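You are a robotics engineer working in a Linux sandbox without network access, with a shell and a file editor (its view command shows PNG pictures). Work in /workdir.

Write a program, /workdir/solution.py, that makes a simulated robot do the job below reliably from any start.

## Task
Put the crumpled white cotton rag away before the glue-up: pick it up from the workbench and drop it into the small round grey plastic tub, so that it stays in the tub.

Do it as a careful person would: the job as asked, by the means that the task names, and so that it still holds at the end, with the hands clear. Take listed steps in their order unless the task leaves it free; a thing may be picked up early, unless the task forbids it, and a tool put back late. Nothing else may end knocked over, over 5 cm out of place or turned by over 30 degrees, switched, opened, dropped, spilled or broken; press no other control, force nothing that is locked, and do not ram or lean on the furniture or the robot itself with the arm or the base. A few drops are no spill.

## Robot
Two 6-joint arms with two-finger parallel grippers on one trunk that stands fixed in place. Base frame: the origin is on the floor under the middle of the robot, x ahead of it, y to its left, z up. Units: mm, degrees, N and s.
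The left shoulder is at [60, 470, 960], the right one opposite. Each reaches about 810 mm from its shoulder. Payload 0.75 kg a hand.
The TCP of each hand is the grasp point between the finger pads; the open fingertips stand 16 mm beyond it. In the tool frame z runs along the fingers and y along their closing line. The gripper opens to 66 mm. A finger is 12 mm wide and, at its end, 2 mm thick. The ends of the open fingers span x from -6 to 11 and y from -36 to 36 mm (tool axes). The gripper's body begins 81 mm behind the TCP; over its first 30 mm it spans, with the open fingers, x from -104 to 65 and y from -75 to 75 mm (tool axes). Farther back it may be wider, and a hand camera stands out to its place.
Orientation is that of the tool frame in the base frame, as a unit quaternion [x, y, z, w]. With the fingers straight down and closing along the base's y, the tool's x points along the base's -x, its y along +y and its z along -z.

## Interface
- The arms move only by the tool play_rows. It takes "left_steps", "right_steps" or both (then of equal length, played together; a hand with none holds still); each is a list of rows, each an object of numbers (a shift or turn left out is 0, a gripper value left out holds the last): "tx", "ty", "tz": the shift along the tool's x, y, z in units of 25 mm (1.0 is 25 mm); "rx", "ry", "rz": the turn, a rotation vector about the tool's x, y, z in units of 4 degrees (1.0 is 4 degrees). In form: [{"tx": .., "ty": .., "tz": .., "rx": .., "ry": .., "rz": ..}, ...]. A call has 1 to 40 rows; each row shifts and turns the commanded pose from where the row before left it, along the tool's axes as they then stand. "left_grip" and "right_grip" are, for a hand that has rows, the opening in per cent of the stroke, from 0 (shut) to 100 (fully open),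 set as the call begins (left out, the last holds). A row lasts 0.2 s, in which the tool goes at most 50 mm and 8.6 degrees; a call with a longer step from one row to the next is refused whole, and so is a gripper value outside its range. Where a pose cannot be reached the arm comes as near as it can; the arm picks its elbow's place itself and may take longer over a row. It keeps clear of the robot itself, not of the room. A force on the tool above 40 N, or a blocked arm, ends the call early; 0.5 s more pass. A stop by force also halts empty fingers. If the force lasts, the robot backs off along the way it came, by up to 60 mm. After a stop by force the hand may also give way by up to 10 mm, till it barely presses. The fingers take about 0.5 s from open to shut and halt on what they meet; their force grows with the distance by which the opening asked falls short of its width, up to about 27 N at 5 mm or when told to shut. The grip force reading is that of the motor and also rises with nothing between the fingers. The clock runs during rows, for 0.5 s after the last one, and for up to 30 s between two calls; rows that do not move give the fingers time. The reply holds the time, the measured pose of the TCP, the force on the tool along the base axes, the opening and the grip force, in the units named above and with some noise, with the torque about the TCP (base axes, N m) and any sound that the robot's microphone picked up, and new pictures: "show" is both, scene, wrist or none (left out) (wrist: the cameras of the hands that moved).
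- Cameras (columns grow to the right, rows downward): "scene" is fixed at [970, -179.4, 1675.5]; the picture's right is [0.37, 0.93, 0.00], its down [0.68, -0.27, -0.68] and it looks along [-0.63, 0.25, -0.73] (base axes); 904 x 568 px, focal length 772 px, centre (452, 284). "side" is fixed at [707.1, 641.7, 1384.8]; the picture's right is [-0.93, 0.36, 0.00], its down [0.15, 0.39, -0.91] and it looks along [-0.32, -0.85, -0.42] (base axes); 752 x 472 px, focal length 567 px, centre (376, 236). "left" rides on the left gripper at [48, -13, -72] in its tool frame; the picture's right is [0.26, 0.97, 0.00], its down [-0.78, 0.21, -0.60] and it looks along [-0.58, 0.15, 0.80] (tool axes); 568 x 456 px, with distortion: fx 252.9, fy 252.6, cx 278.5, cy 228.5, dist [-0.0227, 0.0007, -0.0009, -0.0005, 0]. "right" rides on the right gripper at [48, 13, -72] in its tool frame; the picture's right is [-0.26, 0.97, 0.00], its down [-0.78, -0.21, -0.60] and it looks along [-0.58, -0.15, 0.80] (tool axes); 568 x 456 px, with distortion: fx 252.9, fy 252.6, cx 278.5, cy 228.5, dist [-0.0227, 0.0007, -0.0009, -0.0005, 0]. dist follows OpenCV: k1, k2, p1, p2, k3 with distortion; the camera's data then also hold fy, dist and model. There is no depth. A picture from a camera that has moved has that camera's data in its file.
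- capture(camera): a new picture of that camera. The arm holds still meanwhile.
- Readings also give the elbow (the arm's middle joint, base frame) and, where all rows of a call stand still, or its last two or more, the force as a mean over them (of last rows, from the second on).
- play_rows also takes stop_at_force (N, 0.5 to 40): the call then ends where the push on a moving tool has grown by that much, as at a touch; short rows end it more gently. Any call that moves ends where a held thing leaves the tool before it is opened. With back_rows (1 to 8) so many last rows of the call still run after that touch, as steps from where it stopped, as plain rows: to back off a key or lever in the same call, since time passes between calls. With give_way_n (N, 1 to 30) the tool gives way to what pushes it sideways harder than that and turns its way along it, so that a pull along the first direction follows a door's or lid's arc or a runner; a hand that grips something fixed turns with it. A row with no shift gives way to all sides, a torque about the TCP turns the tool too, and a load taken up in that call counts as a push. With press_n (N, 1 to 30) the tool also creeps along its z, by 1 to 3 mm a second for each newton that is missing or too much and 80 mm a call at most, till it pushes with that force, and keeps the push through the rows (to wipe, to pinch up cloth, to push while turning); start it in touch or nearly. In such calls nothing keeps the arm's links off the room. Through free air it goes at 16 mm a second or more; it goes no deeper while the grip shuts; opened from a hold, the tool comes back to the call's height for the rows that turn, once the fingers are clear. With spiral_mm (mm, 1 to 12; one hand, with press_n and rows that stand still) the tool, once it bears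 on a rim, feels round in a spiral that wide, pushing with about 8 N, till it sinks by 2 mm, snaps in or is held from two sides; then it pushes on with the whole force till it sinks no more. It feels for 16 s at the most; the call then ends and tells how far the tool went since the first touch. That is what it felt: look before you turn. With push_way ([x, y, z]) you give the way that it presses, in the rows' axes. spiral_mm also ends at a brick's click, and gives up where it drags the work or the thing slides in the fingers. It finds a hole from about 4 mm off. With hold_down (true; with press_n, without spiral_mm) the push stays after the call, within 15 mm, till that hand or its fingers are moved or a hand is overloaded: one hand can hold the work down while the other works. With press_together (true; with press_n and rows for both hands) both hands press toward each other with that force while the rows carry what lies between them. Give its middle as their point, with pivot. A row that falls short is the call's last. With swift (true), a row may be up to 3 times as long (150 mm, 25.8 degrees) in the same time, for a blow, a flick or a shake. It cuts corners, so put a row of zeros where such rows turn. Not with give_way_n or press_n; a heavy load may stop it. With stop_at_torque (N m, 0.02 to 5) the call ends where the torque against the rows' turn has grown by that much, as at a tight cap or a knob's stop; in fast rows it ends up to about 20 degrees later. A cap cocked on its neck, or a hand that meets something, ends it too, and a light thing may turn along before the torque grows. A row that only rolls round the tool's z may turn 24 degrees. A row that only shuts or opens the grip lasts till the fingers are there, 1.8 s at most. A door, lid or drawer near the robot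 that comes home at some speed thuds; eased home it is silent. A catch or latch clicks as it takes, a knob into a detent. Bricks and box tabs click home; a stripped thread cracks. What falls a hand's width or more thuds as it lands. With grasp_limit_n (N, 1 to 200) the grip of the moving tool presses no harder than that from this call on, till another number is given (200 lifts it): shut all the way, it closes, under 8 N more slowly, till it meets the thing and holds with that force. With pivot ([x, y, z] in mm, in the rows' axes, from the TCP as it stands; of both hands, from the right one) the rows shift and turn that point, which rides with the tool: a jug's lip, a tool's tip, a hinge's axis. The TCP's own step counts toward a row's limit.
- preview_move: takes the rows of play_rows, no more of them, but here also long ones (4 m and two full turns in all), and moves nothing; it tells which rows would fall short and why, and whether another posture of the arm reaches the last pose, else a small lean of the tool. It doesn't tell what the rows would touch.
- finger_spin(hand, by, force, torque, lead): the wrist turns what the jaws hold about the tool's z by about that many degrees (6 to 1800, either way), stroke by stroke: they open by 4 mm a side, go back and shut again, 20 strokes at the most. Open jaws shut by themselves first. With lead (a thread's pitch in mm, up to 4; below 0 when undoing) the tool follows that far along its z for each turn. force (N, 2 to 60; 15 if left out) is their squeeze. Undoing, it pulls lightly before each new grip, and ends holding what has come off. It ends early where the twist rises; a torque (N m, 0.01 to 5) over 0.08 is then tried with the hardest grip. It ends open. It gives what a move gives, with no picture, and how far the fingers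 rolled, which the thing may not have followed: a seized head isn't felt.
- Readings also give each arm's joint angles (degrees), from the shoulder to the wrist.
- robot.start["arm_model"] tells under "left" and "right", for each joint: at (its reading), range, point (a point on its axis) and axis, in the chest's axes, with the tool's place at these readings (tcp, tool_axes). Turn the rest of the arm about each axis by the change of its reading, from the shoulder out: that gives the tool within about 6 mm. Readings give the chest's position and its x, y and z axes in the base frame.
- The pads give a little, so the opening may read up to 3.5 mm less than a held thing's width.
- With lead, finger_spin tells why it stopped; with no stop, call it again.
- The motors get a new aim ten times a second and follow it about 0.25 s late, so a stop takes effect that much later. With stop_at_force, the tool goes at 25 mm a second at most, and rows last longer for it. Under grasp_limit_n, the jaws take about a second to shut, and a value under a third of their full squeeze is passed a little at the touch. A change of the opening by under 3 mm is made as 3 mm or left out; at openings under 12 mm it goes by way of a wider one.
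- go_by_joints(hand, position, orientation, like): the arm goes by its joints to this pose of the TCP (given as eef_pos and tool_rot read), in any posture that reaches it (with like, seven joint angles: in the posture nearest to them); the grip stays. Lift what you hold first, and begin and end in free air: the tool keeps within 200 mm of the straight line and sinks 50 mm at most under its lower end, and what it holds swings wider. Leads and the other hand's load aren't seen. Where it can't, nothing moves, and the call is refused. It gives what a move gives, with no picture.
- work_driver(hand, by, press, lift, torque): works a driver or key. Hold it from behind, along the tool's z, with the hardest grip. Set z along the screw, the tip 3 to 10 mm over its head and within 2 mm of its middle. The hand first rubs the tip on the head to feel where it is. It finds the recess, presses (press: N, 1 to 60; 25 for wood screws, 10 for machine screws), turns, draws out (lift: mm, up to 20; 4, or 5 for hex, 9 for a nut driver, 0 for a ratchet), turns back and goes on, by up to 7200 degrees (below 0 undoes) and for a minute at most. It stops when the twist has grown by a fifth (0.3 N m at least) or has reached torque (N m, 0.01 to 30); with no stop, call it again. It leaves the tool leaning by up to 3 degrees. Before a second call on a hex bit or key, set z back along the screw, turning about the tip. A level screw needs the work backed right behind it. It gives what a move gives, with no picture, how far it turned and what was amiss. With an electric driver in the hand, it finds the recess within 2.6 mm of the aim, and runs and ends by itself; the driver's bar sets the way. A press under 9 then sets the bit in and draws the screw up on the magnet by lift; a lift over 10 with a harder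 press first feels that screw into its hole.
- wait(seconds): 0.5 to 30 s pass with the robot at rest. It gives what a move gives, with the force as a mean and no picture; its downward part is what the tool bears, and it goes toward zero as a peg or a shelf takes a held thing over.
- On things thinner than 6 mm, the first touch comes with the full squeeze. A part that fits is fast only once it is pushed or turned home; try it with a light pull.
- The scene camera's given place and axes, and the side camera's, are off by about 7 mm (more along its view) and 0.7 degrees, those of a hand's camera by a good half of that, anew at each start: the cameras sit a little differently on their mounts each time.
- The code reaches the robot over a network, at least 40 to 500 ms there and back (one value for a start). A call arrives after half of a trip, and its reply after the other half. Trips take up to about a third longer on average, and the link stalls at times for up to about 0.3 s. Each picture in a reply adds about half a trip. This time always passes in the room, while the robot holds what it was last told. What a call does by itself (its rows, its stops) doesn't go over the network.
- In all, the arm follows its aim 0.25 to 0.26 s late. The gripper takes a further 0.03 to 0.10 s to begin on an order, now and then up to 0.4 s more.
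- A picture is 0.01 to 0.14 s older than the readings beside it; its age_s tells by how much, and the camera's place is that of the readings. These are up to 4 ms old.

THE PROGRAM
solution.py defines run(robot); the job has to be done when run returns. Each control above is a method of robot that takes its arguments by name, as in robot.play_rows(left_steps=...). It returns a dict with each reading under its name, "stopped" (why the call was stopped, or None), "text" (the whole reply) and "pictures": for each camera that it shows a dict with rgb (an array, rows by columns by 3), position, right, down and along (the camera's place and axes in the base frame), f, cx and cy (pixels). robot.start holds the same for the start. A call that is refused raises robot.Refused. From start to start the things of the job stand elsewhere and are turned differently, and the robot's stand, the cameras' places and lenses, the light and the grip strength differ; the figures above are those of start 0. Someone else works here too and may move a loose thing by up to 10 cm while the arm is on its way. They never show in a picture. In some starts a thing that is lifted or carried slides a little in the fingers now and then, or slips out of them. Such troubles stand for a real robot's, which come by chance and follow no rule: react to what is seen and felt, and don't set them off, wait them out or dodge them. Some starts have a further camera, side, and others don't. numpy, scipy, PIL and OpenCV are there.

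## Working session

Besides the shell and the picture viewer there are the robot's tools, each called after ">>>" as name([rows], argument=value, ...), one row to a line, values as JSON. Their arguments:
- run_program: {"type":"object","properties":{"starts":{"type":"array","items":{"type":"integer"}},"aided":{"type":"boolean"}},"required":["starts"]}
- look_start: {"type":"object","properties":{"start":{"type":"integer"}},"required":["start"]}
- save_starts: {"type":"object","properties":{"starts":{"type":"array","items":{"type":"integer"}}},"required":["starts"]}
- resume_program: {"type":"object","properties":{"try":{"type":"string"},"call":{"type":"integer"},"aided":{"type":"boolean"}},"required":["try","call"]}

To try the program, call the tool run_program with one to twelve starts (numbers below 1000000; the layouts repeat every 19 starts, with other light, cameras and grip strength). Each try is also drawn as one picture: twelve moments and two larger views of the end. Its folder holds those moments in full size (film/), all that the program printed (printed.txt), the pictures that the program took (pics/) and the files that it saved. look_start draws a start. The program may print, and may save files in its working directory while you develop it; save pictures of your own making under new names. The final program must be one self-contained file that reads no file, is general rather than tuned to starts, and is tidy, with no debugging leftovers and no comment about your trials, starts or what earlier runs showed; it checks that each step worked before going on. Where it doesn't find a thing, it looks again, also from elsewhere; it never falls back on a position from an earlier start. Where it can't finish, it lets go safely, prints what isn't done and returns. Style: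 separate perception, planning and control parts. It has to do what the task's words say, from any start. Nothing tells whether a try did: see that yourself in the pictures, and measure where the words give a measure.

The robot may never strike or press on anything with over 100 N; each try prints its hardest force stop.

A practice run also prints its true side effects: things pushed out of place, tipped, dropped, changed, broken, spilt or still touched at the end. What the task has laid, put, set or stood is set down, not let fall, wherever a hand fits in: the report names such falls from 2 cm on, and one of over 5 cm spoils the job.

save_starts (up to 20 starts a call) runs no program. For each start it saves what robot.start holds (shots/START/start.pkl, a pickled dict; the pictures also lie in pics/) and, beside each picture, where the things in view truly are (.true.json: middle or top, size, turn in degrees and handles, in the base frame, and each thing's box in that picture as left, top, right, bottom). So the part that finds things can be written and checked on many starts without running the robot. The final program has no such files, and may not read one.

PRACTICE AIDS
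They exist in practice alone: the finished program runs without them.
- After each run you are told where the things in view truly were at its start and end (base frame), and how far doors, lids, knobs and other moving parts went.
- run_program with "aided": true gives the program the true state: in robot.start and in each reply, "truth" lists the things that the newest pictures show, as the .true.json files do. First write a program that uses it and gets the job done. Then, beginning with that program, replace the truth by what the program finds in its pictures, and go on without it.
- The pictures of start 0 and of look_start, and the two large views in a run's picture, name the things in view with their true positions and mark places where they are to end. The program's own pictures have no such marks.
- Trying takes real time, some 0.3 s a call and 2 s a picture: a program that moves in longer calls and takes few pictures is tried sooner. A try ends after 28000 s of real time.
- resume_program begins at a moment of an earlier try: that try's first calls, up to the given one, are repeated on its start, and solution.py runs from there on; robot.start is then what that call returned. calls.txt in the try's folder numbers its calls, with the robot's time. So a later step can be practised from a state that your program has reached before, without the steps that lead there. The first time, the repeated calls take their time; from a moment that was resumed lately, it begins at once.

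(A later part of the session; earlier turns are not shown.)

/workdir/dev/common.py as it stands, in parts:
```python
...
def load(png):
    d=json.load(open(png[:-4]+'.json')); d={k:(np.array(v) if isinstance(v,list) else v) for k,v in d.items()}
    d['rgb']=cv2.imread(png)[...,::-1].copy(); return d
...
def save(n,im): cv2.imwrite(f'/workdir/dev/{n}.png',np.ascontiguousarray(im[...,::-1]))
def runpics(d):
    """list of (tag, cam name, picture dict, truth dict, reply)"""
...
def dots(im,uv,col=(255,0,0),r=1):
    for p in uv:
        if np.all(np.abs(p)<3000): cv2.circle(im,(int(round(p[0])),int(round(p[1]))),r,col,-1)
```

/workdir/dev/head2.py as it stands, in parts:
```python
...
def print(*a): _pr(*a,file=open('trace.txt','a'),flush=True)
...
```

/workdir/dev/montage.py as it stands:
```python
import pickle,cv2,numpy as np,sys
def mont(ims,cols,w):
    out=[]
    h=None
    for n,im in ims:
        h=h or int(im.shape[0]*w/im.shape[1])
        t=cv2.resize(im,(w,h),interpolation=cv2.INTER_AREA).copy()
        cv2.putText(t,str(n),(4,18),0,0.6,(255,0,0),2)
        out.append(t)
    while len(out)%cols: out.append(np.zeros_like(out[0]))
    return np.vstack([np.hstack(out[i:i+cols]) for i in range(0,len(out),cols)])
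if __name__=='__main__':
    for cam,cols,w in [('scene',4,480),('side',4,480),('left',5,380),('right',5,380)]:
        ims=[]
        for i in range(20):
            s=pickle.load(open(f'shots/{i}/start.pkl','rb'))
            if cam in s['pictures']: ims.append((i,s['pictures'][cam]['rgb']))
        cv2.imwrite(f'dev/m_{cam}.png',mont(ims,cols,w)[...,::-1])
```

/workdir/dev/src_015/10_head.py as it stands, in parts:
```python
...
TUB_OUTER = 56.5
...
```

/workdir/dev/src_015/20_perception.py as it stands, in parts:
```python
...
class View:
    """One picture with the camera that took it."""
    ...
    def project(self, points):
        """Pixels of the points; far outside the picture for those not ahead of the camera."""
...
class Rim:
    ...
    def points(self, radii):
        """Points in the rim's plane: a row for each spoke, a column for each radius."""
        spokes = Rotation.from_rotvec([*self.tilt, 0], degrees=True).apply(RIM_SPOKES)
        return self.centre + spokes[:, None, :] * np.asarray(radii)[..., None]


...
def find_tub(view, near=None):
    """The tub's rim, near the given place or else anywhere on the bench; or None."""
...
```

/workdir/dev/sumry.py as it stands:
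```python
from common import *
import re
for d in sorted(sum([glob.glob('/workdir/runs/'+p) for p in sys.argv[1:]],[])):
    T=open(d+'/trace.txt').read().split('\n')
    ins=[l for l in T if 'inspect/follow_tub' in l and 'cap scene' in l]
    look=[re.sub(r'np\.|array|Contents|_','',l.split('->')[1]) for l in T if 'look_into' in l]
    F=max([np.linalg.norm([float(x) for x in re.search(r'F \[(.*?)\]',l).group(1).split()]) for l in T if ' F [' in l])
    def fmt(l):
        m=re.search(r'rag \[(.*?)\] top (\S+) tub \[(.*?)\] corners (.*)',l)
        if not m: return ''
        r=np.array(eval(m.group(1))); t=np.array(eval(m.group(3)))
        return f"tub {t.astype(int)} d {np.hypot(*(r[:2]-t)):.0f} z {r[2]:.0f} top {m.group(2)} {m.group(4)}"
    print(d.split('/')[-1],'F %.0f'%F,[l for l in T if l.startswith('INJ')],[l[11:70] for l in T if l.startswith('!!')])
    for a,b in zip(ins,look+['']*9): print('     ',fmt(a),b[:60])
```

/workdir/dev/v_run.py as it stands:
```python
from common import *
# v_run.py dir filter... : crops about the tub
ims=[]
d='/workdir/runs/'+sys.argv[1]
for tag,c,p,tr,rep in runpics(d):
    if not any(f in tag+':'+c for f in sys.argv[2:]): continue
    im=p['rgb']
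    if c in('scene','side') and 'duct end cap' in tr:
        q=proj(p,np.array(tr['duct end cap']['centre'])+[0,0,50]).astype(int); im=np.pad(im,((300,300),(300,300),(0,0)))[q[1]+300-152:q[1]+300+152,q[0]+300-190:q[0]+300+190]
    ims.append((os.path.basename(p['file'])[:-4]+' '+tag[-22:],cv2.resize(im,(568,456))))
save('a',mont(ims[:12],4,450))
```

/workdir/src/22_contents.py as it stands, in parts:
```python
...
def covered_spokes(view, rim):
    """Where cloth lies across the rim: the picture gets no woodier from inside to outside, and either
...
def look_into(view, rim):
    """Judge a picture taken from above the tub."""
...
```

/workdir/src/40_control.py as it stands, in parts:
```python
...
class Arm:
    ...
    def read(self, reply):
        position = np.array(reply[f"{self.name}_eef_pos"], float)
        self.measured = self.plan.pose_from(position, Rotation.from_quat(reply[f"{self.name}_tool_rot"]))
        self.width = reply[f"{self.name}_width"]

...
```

```bash
cd /workdir/dev; python3 sumry.py '018*' | cut -c1-230
```

```text
018_start41 F 27 ['INJECT drop_over'] ['the rag slipped out']
      tub [515 -73] d 22 z 931 top 983.0 [(51, 927), (58, 964), (57, 981), (53, 957)]  (folds=float64(0.18576051779935276), overhang=None)
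018_start43 F 30 ['INJECT drop_over'] ['the rag slipped out']
      tub [ 503 -101] d 13 z 933 top 975.0 [(25, 928), (48, 905), (47, 905), (26, 975)]  (folds=float64(0.3029126213592233), overhang=None)
018_start44 F 35 ['INJECT force'] ['stopped in row 14 (left hand): the force on the tool passed', 'the fingers came up empty', "the fingers can't get at the rag", 'the fingers came up empty', "the fingers can't get at the rag"]
      tub [583 -62] d 164 z 910 top 938.0 [(215, 901), (102, 901), (85, 903), (178, 901)]  (folds=float64(0.0), overhang=None)
      tub [583 -62] d 29 z 952 top 989.0 [(82, 921), (29, 905), (52, 913), (36, 948)]  (folds=float64(0.16375404530744336), overhang=([ 0.96592583
      tub [583 -62] d 25 z 951 top 988.0 [(71, 923), (33, 905), (52, 912), (42, 949)]  (folds=float64(0.2174757281553398), overhang=([0.98480775, 
      tub [583 -62] d 25 z 951 top 988.0 [(71, 923), (33, 905), (52, 912), (42, 949)]  (folds=float64(0.2051779935275081), overhang=([1., 0., 0.])
      tub [569 -51] d 30 z 946 top 981.0 [(66, 927), (32, 905), (51, 914), (52, 963)]  (folds=float64(0.18576051779935276), overhang=([ 0.9961947 
      tub [569 -51] d 30 z 946 top 981.0 [(66, 927), (32, 905), (51, 914), (52, 963)]  (folds=float64(0.19546925566343043), overhang=([ 0.9961947 
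018_start45 F 30 ['INJECT relay'] []
      tub [ 437 -113] d 2 z 917 top 947.0 [(30, 905), (46, 905), (50, 920), (26, 946)]  (folds=float64(0.027184466019417475), overhang=None)
018_start47 F 34 ['INJECT drop_rim'] ['the rag slipped out']
      tub [508  -5] d 47 z 952 top 974.0 [(47, 932), (46, 928), (51, 962), (72, 919)]  (folds=float64(0.10485436893203884), overhang=([-0.5      ,
018_start51 F 35 ['INJECT relay'] ['the rag was not where the hand looked', 'the rag was not where the hand looked', 'the rag was not where the hand looked', 'the rag was not found', 'the rag was not where the hand looked', 'the r
      tub [ 501 -116] d 225 z 911 top 930.0 [(202, 901), (250, 901), (231, 902), (262, 913)]  (folds=float64(0.0), overhang=None)
      tub [ 501 -116] d 225 z 911 top 930.0 [(202, 901), (250, 901), (231, 902), (262, 913)]  (folds=float64(0.0006472491909385113), overhang=None)
      tub [ 501 -116] d 225 z 911 top 930.0 [(202, 901), (250, 901), (231, 902), (262, 913)]  (folds=float64(0.0), overhang=None)
      tub [ 501 -116] d 225 z 911 top 930.0 [(202, 901), (250, 901), (231, 902), (262, 913)]  (folds=float64(0.0), overhang=None)
      tub [ 501 -116] d 225 z 911 top 930.0 [(202, 901), (250, 901), (231, 902), (262, 913)]  (folds=float64(0.0), overhang=None)
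      tub [ 501 -116] d 225 z 911 top 930.0 [(202, 901), (250, 901), (231, 902), (262, 913)]  (folds=float64(0.0025889967637540453), overhang=None)
      tub [ 501 -116] d 225 z 911 top 930.0 [(202, 901), (250, 901), (231, 902), (262, 913)]  (folds=float64(0.0), overhang=None)
018_start52 F 30 ['INJECT drop_rim'] ['the rag slipped out']
      tub [397 -52] d 55 z 942 top 977.0 [(123, 905), (43, 942), (13, 905), (70, 919)]  (folds=float64(0.14433656957928803), overhang=([0.5      , 
      tub [501  58] d 20 z 933 top 976.0 [(25, 911), (22, 906), (40, 905), (43, 906)]  (folds=float64(0.3093851132686084), overhang=None)
018_start54 F 35 ['INJECT relay'] ['stopped in row 11 (right hand): the force on the tool passe', 'the fingers came up empty']
      tub [ 408 -145] d 348 z 910 top 939.0 [(408, 901), (293, 901), (268, 903), (347, 901)]  (folds=float64(0.0), overhang=None)
      tub [ 408 -145] d 345 z 908 top 931.0 [(408, 901), (283, 901), (260, 904), (358, 901)]  (folds=float64(0.0), overhang=None)
      tub [ 408 -145] d 2 z 923 top 956.0 [(15, 905), (41, 905), (52, 948), (22, 915)]  (folds=float64(0.34563106796116505), overhang=None)
018_start55 F 27 ['INJECT drop_over'] ['the rag slipped out']
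      tub [539 -76] d 21 z 930 top 975.0 [(25, 942), (51, 916), (53, 950), (51, 973)]  (folds=float64(0.1766990291262136), overhang=None)
018_start56 F 32 ['INJECT drop_rim'] ['the rag slipped out', 'the fingers came up empty', 'the fingers came up empty', 'the fingers came up empty']
      tub [487  39] d 49 z 948 top 973.0 [(77, 938), (49, 939), (40, 932), (99, 924)]  (folds=float64(0.07572815533980583), overhang=([0.5      , 
      tub [487  39] d 24 z 937 top 974.0 [(58, 914), (45, 905), (53, 942), (25, 935)]  (folds=float64(0.23300970873786409), overhang=([0.17364818,
      tub [487  39] d 24 z 937 top 974.0 [(58, 914), (45, 905), (53, 942), (25, 935)]  (folds=float64(0.2336569579288026), overhang=([0.25881905, 
      tub [487  39] d 24 z 937 top 974.0 [(58, 914), (45, 905), (53, 942), (25, 935)]  (folds=float64(0.23495145631067962), overhang=([0.17364818,
      tub [487  39] d 24 z 937 top 974.0 [(58, 914), (45, 905), (53, 942), (25, 935)]  (folds=float64(0.23689320388349513), overhang=([0.25881905,
018_start57 F 27 ['INJECT drop_over'] ['the rag slipped out']
      tub [ 464 -127] d 14 z 920 top 958.0 [(7, 905), (54, 958), (34, 910), (42, 926)]  (folds=float64(0.22653721682847897), overhang=None)
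018_start58 F 31 ['INJECT drop_rim'] ['the rag slipped out', 'the fingers came up empty', 'the fingers came up empty']
      tub [513 -15] d 49 z 949 top 975.0 [(79, 934), (42, 937), (44, 954), (78, 927)]  (folds=float64(0.09061488673139159), overhang=([0.34202014,
      tub [513 -15] d 50 z 949 top 975.0 [(77, 929), (42, 939), (40, 952), (73, 928)]  (folds=float64(0.08802588996763754), overhang=([0.34202014,
      tub [502 -23] d 5 z 924 top 958.0 [(48, 905), (49, 913), (44, 943), (39, 912)]  (folds=float64(0.09061488673139159), overhang=([0.34202014,
```

```bash
cd /workdir/dev; for s in 52 47; do grep -v "^      " ../runs/018_start$s/trace.txt | awk '/pick_from_rim/{f=1} f' | sed 's/corners.*//' | cut -c1-150 | sed -n 5,36p; echo; done
```

```text
   cap side pick_from_rim/aim TRUE rag [424.0, -4.0, 942.0] top 977.0 tub [397.0, -52.0] 
   cap right pick_from_rim/aim TRUE rag [424.0, -4.0, 942.0] top 977.0 tub [397.0, -52.0] 
l 7 pick_from_rim/rise t 61.8 cmd [ 360.    4. 1150.] err [-1.  3.  0.] ang [42, 0, 0] st 540 F [-10.  15. -11.] w 65.5  
l 10 pick_from_rim t 64.4 cmd [ 428.    6. 1150.] err [-3.  1.  0.] ang [41, 0, 60] st 574 F [-15.  17. -13.] w 65.5  
l 1 pick_from_rim/pinch t 65.1 cmd [ 428.    6. 1150.] err [-2.  1.  1.] ang [41, 0, 60] st 574 F [-15.  18. -13.] w 65.5  
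l 10 pick_from_rim/pinch t 67.7 cmd [ 428.    6. 1005.] err [0. 1. 0.] ang [20, 0, 60] st 574 F [-16.  21.  -8.] w 65.5  
l 5 pick_from_rim/pinch t 69.3 cmd [428.   6. 959.] err [ 1. -0.  5.] ang [16, 0, 60] st 570 F [ 1. -0.  4.] w 65.5  
l 2 pick_from_rim/pinch/grip t 70.7 cmd [428.   6. 959.] err [1. 0. 1.] ang [16, 0, 60] st 570 F [-7.  9. -0.] w 2.0  
l 4 pick_from_rim/pinch t 72.1 cmd [ 428.    6. 1005.] err [  1.   0. -24.] ang [20, 0, 60] st 574 F [ 0.  1. -9.] w 2.0  
l 10 p/put_in_tub/rise t 74.7 cmd [ 428.    6. 1150.] err [  3.  -3. -28.] ang [41, 0, 60] st 574 F [-0. -1. -8.] w 2.0  
l 9 p/put_in_tub t 77.2 cmd [ 373.  -25. 1150.] err [  4.  -4. -17.] ang [40, 0, 0] st 572 F [ 13. -18.   8.] w 2.0  
   cap scene p/put_in_tub/follow_tub TRUE rag [379.0, -42.0, 1104.0] top 1156.0 tub [501.0, 58.0] 
l 20 p/put_in_tub/stand_by t 82.0 cmd [ 340.  470. 1150.] err [ 4.  1. -5.] ang [0, 0, 0] st 480 F [12.  0.  7.] w 2.0  
r 6 p/put_in_tub/stand_by t 83.9 cmd [ 350. -124. 1130.] err [-2. -2. -1.] ang [4, 0, 0] st 572 F [-12. -13. -11.] w 66.0  
   cap right p/put_in_tub TRUE rag [353.0, 464.0, 1109.0] top 1157.0 tub [501.0, 58.0] 
l 17 p/put_in_tub t 88.5 cmd [ 471.   77. 1150.] err [-2.  6. -2.] ang [36, 0, 0] st 572 F [-14.  15. -11.] w 1.9  
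   cap scene p/put_in_tub/follow_tub TRUE rag [483.0, 72.0, 1118.0] top 1167.0 tub [501.0, 58.0] 
l 7 p/put_in_tub t 90.8 cmd [ 471.   77. 1060.] err [1. 1. 3.] ang [32, 0, 0] st 535 F [ 6. -4.  7.] w 1.9  
l 26 p/put_in_tub t 96.6 cmd [503.  46. 980.] err [-2.  0. -2.] ang [32, 0, 0] st 542 F [-17.  14.  -5.] w 1.9  
l 2 p/put_in_tub/let_go/grip t 97.7 cmd [503.  46. 980.] err [-2.  0. -2.] ang [32, 0, 0] st 542 F [-16.  15.  -4.] w 41.8  
l 12 p/put_in_tub/let_go/rise t 100.8 cmd [ 503.   46. 1150.] err [  3.  -3. -23.] ang [46, 0, 0] st 573 F [-2.  0. -8.] w 41.8  
l 2 p/put_in_tub/let_go/grip t 102.0 cmd [ 503.   46. 1150.] err [  3.  -2. -20.] ang [46, 0, 0] st 573 F [-3.  1. -9.] w 66.0  
   cap scene inspect/follow_tub TRUE rag [507.0, 39.0, 933.0] top 976.0 tub [501.0, 58.0] 
l 25 inspect/close_look_at_tub t 108.0 cmd [ 444.  103. 1130.] err [ 2. -1. -1.] ang [24, 0, -165] st 572 F [ 5. -4.  3.] w 66.0  
   cap left inspect/close_look_at_tub TRUE rag [507.0, 39.0, 933.0] top 976.0 tub [501.0, 58.0] 
l 19 withdraw t 112.7 cmd [ 260.  130. 1151.] err [ 3. -4. -8.] ang [-1, 0, -60] st 557 F [ 10. -14.   8.] w 66.0  
r 15 withdraw t 116.3 cmd [ 301. -471. 1158.] err [ 4.  0. -1.] ang [0, 0, 0] st 466 F [11.  1.  8.] w 66.0  

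   cap side pick_from_rim/aim TRUE rag [525.0, 39.0, 952.0] top 974.0 tub [508.0, -5.0] 
   cap right pick_from_rim/aim TRUE rag [525.0, 39.0, 952.0] top 974.0 tub [508.0, -5.0] 
l 7 pick_from_rim/rise t 59.2 cmd [ 452.   55. 1150.] err [-3.  2.  0.] ang [42, 0, 0] st 553 F [-16.  16. -14.] w 65.5  
l 4 pick_from_rim t 60.6 cmd [ 472.   42. 1150.] err [-2.  2.  1.] ang [41, 0, 15] st 575 F [-20.  18. -15.] w 65.5  
l 1 pick_from_rim/pinch t 61.4 cmd [ 472.   42. 1150.] err [-2.  2.  1.] ang [41, 0, 15] st 575 F [-20.  18. -15.] w 65.5  
l 10 pick_from_rim/pinch t 64.0 cmd [ 472.   42. 1005.] err [-2.  1.  3.] ang [20, 0, 15] st 575 F [-12.  12.  -3.] w 65.5  
l 5 pick_from_rim/pinch t 65.7 cmd [472.  42. 959.] err [-0.  0.  4.] ang [16, 0, 15] st 572 F [-12.  11.  -2.] w 65.5  
l 2 pick_from_rim/pinch/grip t 71.5 cmd [472.  42. 959.] err [-1.  1.  0.] ang [16, 0, 15] st 572 F [-4.  6.  1.] w 6.3  
l 4 pick_from_rim/pinch t 72.9 cmd [ 472.   42. 1005.] err [ -1.   1. -27.] ang [20, 0, 15] st 575 F [ 1. -2. -7.] w 6.3  
l 10 p/put_in_tub/rise t 75.5 cmd [ 472.   42. 1150.] err [  3.  -2. -29.] ang [41, 0, 15] st 575 F [ 1. -1. -8.] w 6.3  
l 3 p/put_in_tub t 76.8 cmd [ 480.   12. 1150.] err [ 2.  2. -6.] ang [48, 0, 0] st 573 F [ 12. -12.  10.] w 6.3  
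   cap right p/put_in_tub/follow_tub TRUE rag [487.0, 12.0, 1082.0] top 1178.0 tub [485.0, -20.0] 
r 2 p/put_in_tub/stand_by t 78.6 cmd [ 329. -197. 1130.] err [ 3.  3. -6.] ang [0, 0, 0] st 533 F [12. 13. 11.] w 66.1  
   cap right p/put_in_tub TRUE rag [487.0, 12.0, 1081.0] top 1177.0 tub [485.0, -20.0] 
l 1 p/put_in_tub t 80.0 cmd [ 466.   -5. 1150.] err [ 1.  1. -5.] ang [49, 0, 0] st 572 F [ 11. -12.  11.] w 6.3  
   cap right p/put_in_tub/follow_tub TRUE rag [477.0, -2.0, 1083.0] top 1179.0 tub [484.0, -23.0] 
   cap side p/put_in_tub/follow_tub TRUE rag [477.0, -2.0, 1083.0] top 1179.0 tub [484.0, -23.0] 
l 8 p/put_in_tub t 83.4 cmd [ 341.  141. 1130.] err [  5.  -5. -12.] ang [0, 0, 0] st 569 F [ 18. -20.  12.] w 6.3  
   cap scene p/put_in_tub/search_tub/views_from_everywhere TRUE rag [352.0, 137.0, 1052.0] top 1130.0 tub [412.0, 46.0] 
r 4 p/put_in_tub/stand_by t 85.4 cmd [ 284. -136. 1130.] err [-0. -3.  3.] ang [0, 0, 0] st 547 F [-10. -14. -13.] w 66.1  
   cap right p/put_in_tub TRUE rag [355.0, 134.0, 1049.0] top 1129.0 tub [412.0, 46.0] 
l 5 p/put_in_tub t 87.7 cmd [ 389.   83. 1150.] err [  3.  -2. -13.] ang [32, 0, 0] st 539 F [ 17. -18.  12.] w 6.3  
   cap right p/put_in_tub/follow_tub TRUE rag [412.0, 69.0, 1072.0] top 1163.0 tub [412.0, 46.0] 
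l 7 p/put_in_tub t 90.3 cmd [ 389.   83. 1060.] err [  2.  -1. -12.] ang [32, 0, 0] st 484 F [ 14. -15.   6.] w 6.3  
l 26 p/put_in_tub t 96.2 cmd [418.  49. 980.] err [-3.  2.  1.] ang [32, 0, 0] st 485 F [-13.  15.  -5.] w 6.3  
l 2 p/put_in_tub/let_go/grip t 97.4 cmd [418.  49. 980.] err [-3.  2.  1.] ang [32, 0, 0] st 485 F [-11.  11.  -2.] w 42.3  
l 12 p/put_in_tub/let_go/rise t 100.4 cmd [ 418.   49. 1150.] err [-1.  2.  0.] ang [32, 0, 0] st 574 F [-16.  20. -16.] w 42.3  
l 2 p/put_in_tub/let_go/grip t 102.0 cmd [ 418.   49. 1150.] err [-1.  2.  1.] ang [32, 0, 0] st 574 F [-6.  9. -5.] w 66.1  
   cap right inspect/follow_tub TRUE rag [420.0, 45.0, 922.0] top 964.0 tub [412.0, 46.0] 
l 24 inspect/close_look_at_tub t 108.1 cmd [ 382.   91. 1130.] err [ 2. -2. -6.] ang [16, 0, -165] st 571 F [ 12. -15.  12.] w 66.1  
   cap left inspect/close_look_at_tub TRUE rag [420.0, 45.0, 922.0] top 964.0 tub [412.0, 46.0] 
l 17 withdraw t 113.0 cmd [ 305.  180. 1152.] err [ 4. -4. -8.] ang [-1, 0, -50] st 547 F [ 14. -16.  12.] w 66.1  
```

View /workdir/runs/018_start52/film.png

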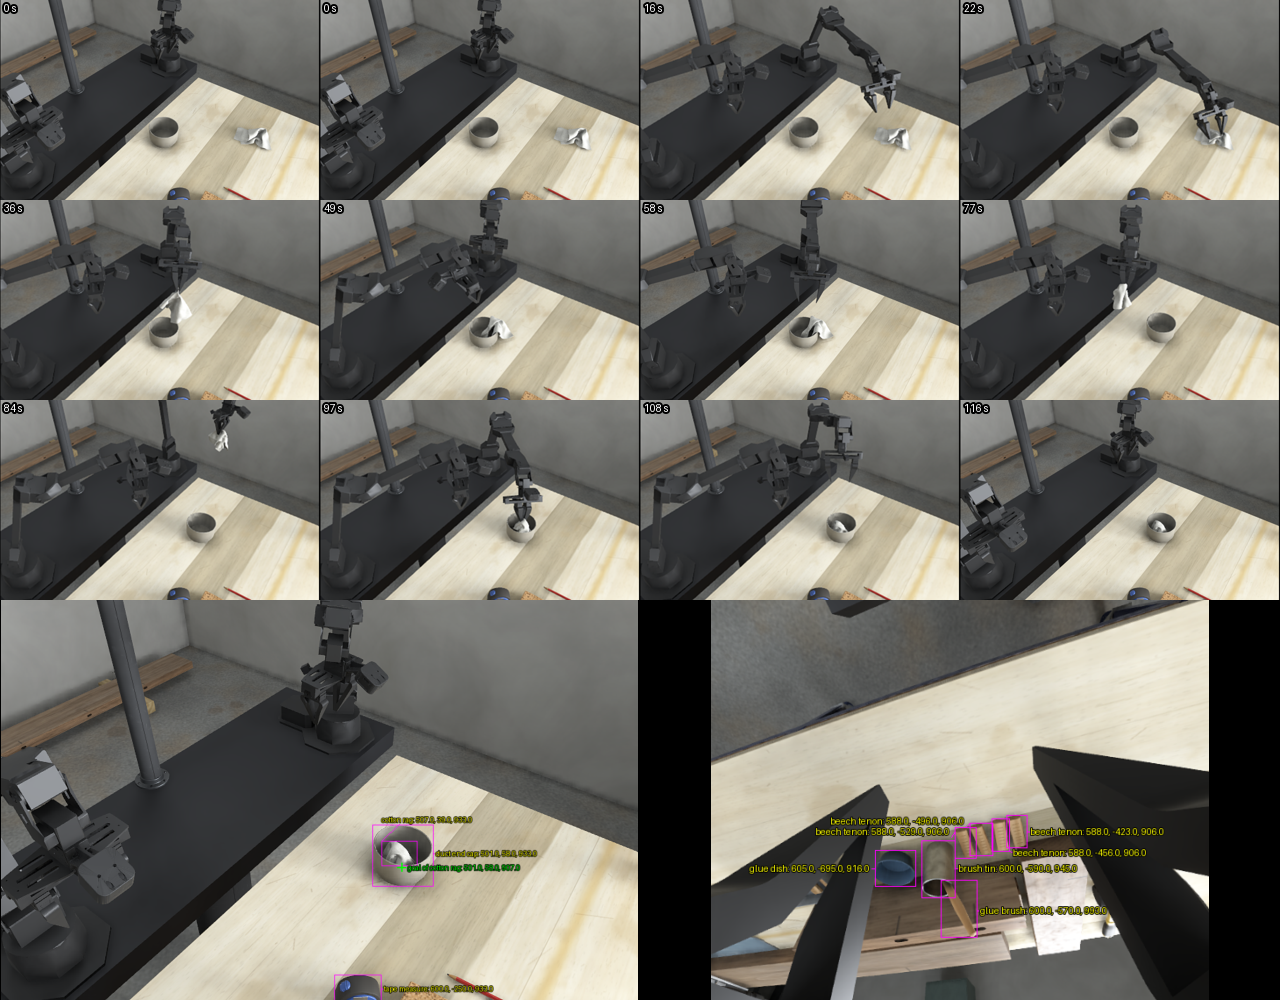

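```bash
cd /workdir/dev; python3 - <<'E'
from common import *
for d in ('018_start52','018_start47'):
    L=pickle.load(open(f'../runs/{d}/log.pkl','rb')); on=False
    for tag,rep,tr in L:
        on|='pick_from_rim/pinch' in tag
        if not on: continue
        ex=[l for l in rep.get('text','').split('\n') if 'sound' in l.lower() or 'heard' in l.lower() or 'thud' in l]
        t=tr['duct end cap']
        if rep.get('pictures') or ex: print(d,rep.get('time'),tag[-30:],t['centre'],t.get('tilt'),t.get('foot_top_z'),ex)
E
python3 v_run.py 018_start47 pick_from_rim/aim put_in_tub
```

```text
018_start52 None p/put_in_tub/follow_tub [501.0, 58.0, 933.0] 0 [900.0, 965.0] []
018_start52 None p/put_in_tub [501.0, 58.0, 933.0] 0 [900.0, 965.0] []
018_start52 None p/put_in_tub/follow_tub [501.0, 58.0, 933.0] 0 [900.0, 965.0] []
018_start52 None inspect/follow_tub [501.0, 58.0, 933.0] 0 [900.0, 965.0] []
018_start52 None inspect/close_look_at_tub [501.0, 58.0, 933.0] 0 [900.0, 965.0] []
018_start47 None p/put_in_tub/follow_tub [485.0, -20.0, 943.0] 13 [893.0, 993.0] []
018_start47 None p/put_in_tub [485.0, -20.0, 943.0] 13 [893.0, 993.0] []
018_start47 None p/put_in_tub/follow_tub [484.0, -23.0, 945.0] 17 [892.0, 999.0] []
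018_start47 None p/put_in_tub/follow_tub [484.0, -23.0, 945.0] 16 [892.0, 999.0] []
018_start47 None arch_tub/views_from_everywhere [412.0, 46.0, 933.0] 0 [900.0, 965.0] []
018_start47 None p/put_in_tub [412.0, 46.0, 933.0] 0 [900.0, 965.0] []
018_start47 None p/put_in_tub/follow_tub [412.0, 46.0, 933.0] 0 [900.0, 965.0] []
018_start47 None inspect/follow_tub [412.0, 46.0, 933.0] 0 [900.0, 965.0] []
018_start47 None inspect/close_look_at_tub [412.0, 46.0, 933.0] 0 [900.0, 965.0] []
```

View /workdir/dev/a.png

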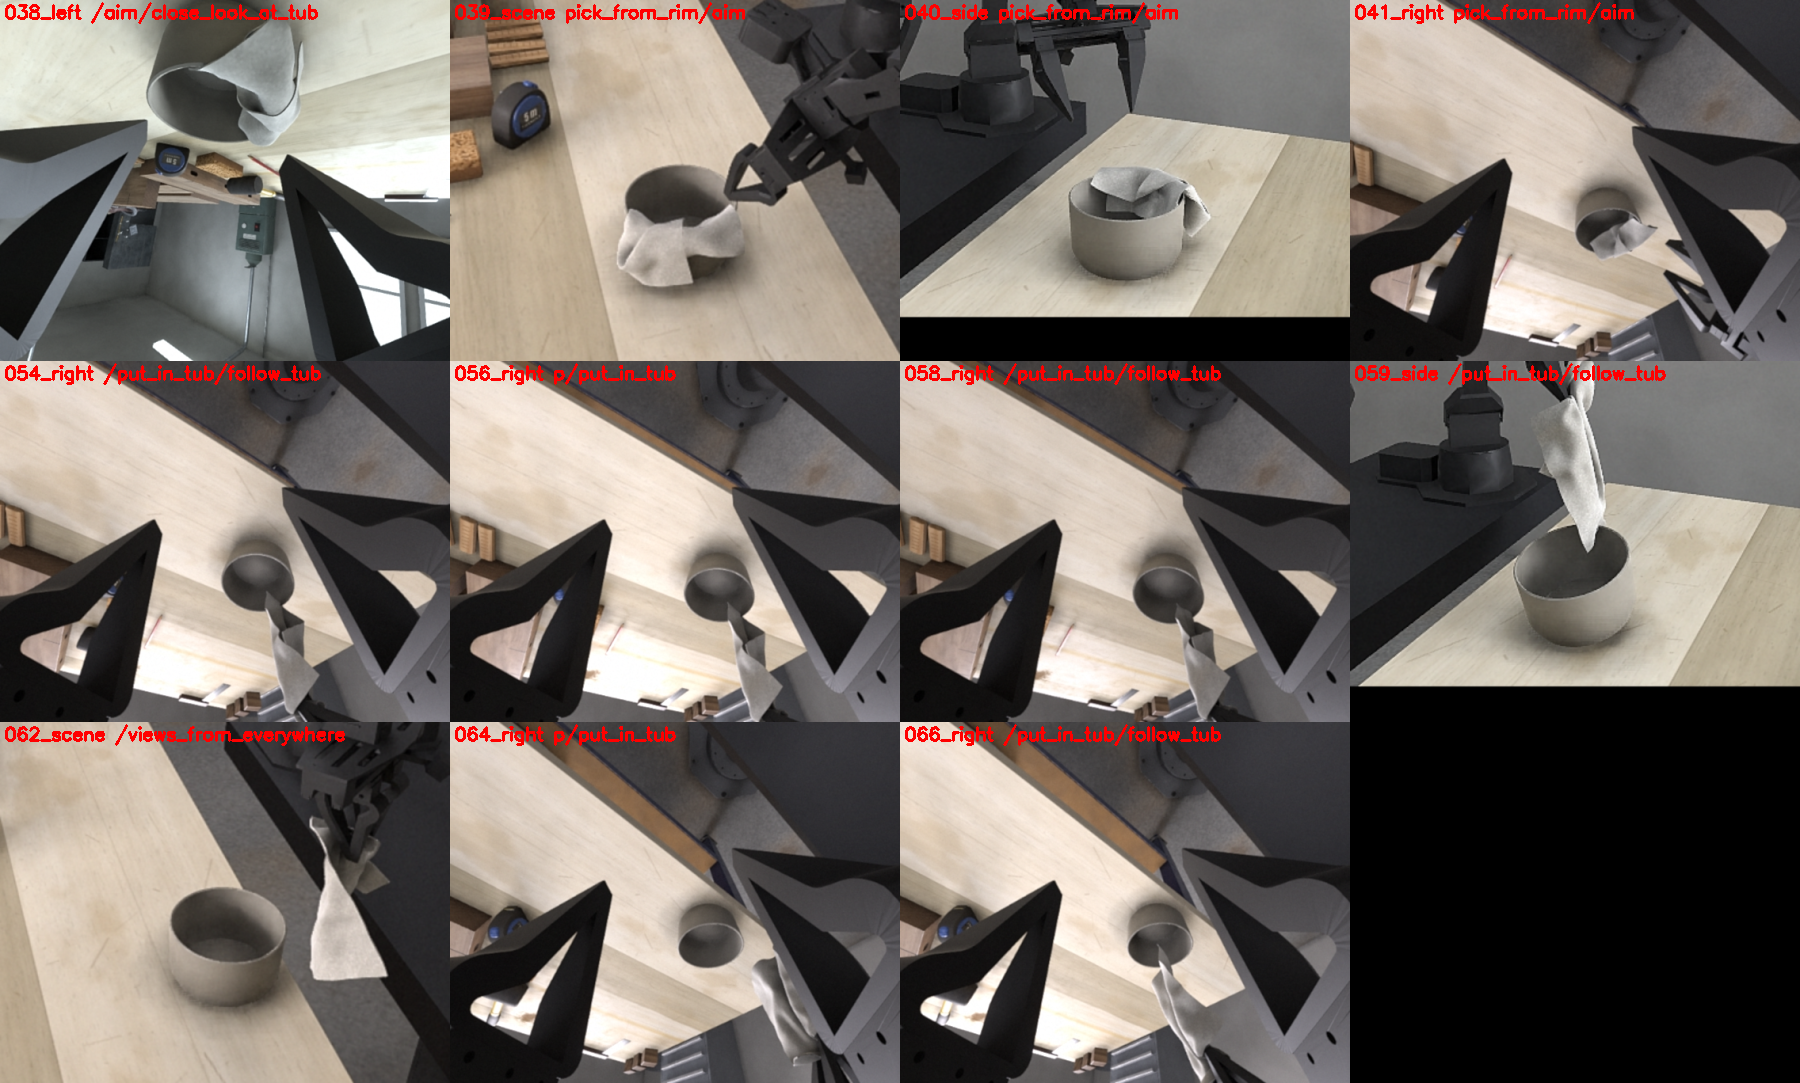

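```bash
cd /workdir/dev; grep -n -A28 "def pinch_in_tub\|def tuck\|def pick_from_tub" src_011/30_planning.py src_011/40_control.py | cut -d- -f3- | head -90; cat > t_in.py <<'E'
from common import *
exec(''.join(open(f).read() for f in sorted(glob.glob('/workdir/src/[12]*.py'))))
ims=[]
pats=[a for a in sys.argv[1:] if a[0]!='-']; N=int(([a for a in sys.argv[1:] if a[0]=='-'] or ['-5'])[0][1:])
for d in sorted(sum([glob.glob('/workdir/runs/'+p) for p in pats],[])):
    P=[x for x in runpics(d) if x[0].startswith('inspect/close') and 'duct end cap' in x[3]]
    for tag,c,p,tr,rep in P[-N:]:
        v=View(c,p); t=np.array(tr['duct end cap']['centre']); rim=find_tub(v,t)
        if rim is None: continue
        k=look_into(v,rim)
        im=cv2.resize(p['rgb'],None,fx=1.5,fy=1.5)
        uv=v.project(rim.points([TUB_OUTER+14]))*1.5+.25
        dots(im,uv[covered_spokes(v,rim),0],(255,0,0),2)
        q=(v.project(rim.centre)*1.5).astype(int); im=np.pad(im,((200,200),(200,200),(0,0)))[q[1]+50:q[1]+350,q[0]+50:q[0]+350]
        ims.append((d.split('start')[1]+' %.2f %s'%(k.folds,'OVER' if k.overhang is not None else ''),im))
save('a',mont(ims[:24],6,300))
E
python3 t_in.py 018_start4[1347] 018_start5[5678] -4
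```

```text
src_011/30_planning.py:161:    def pinch_in_tub(self, tub, overhang, opening):
        """A pinch inside the tub, below the place where the rag lies over the rim."""
        choices = list(itertools.product((28, 22, 16, 10), (25, 15, 5)))
        spots = [at_height(tub + radius * overhang, RIM_Z - depth) for radius, depth in choices]
        return self.pinch(spots, [3 * (53 - radius - depth) for radius, depth in choices], tub, opening)
```

View /workdir/dev/a.png

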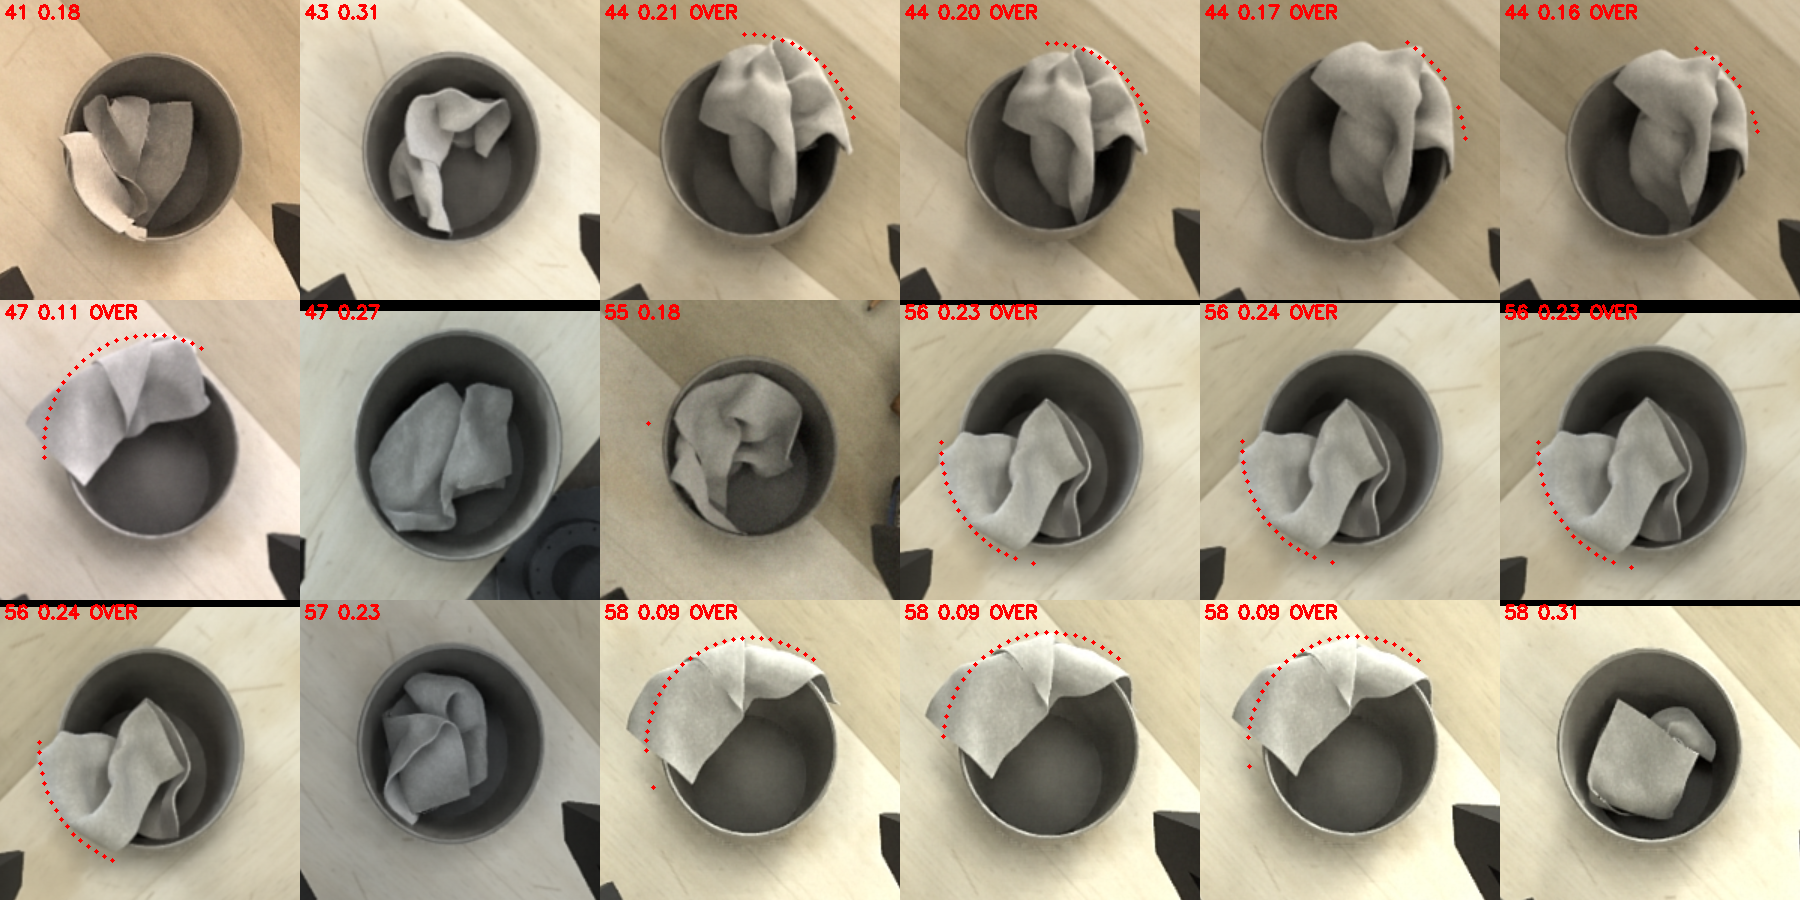

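```bash
cd /workdir; ls; ls src dev; wc -l src/*; cat dev/build.sh
```

```text
__pycache__
dev
pics
runs
shots
solution.py
src
start0
dev:
a.png
b.png
build.sh
common.py
exp1.py
feat.pkl
hang.py
harness.py
head.py
head2.py
inj_faults.py
inj_offset.py
inj_slip.py
m_left.png
m_right.png
m_scene.png
m_side.png
mk_set.py
montage.py
rims.pkl
set_in.pkl
src_011
src_015
stats.py
sumry.py
t_dbg.py
t_feat.py
t_feat2.py
t_feat3.py
t_feat4.py
t_in.py
t_plan.py
t_rag.py
t_set.py
t_set2.py
t_tub.py
t_v.py
v_rag.py
v_run.py
v_set.py
v_top.py

src:
10_head.py
20_perception.py
21_rag.py
22_contents.py
30_planning.py
40_control.py
   38 src/10_head.py
  148 src/20_perception.py
   78 src/21_rag.py
   45 src/22_contents.py
  218 src/30_planning.py
  418 src/40_control.py
  945 total
#!/bin/bash
# build.sh [clean | dev [inject file]]
cd /workdir
cat src/[0-9]*.py > solution.py
if [ "$1" = dev ]; then cat dev/harness.py >> solution.py; [ -n "$2" ] && cat dev/$2 >> solution.py; fi
python3 -m py_compile solution.py && echo built $@
```

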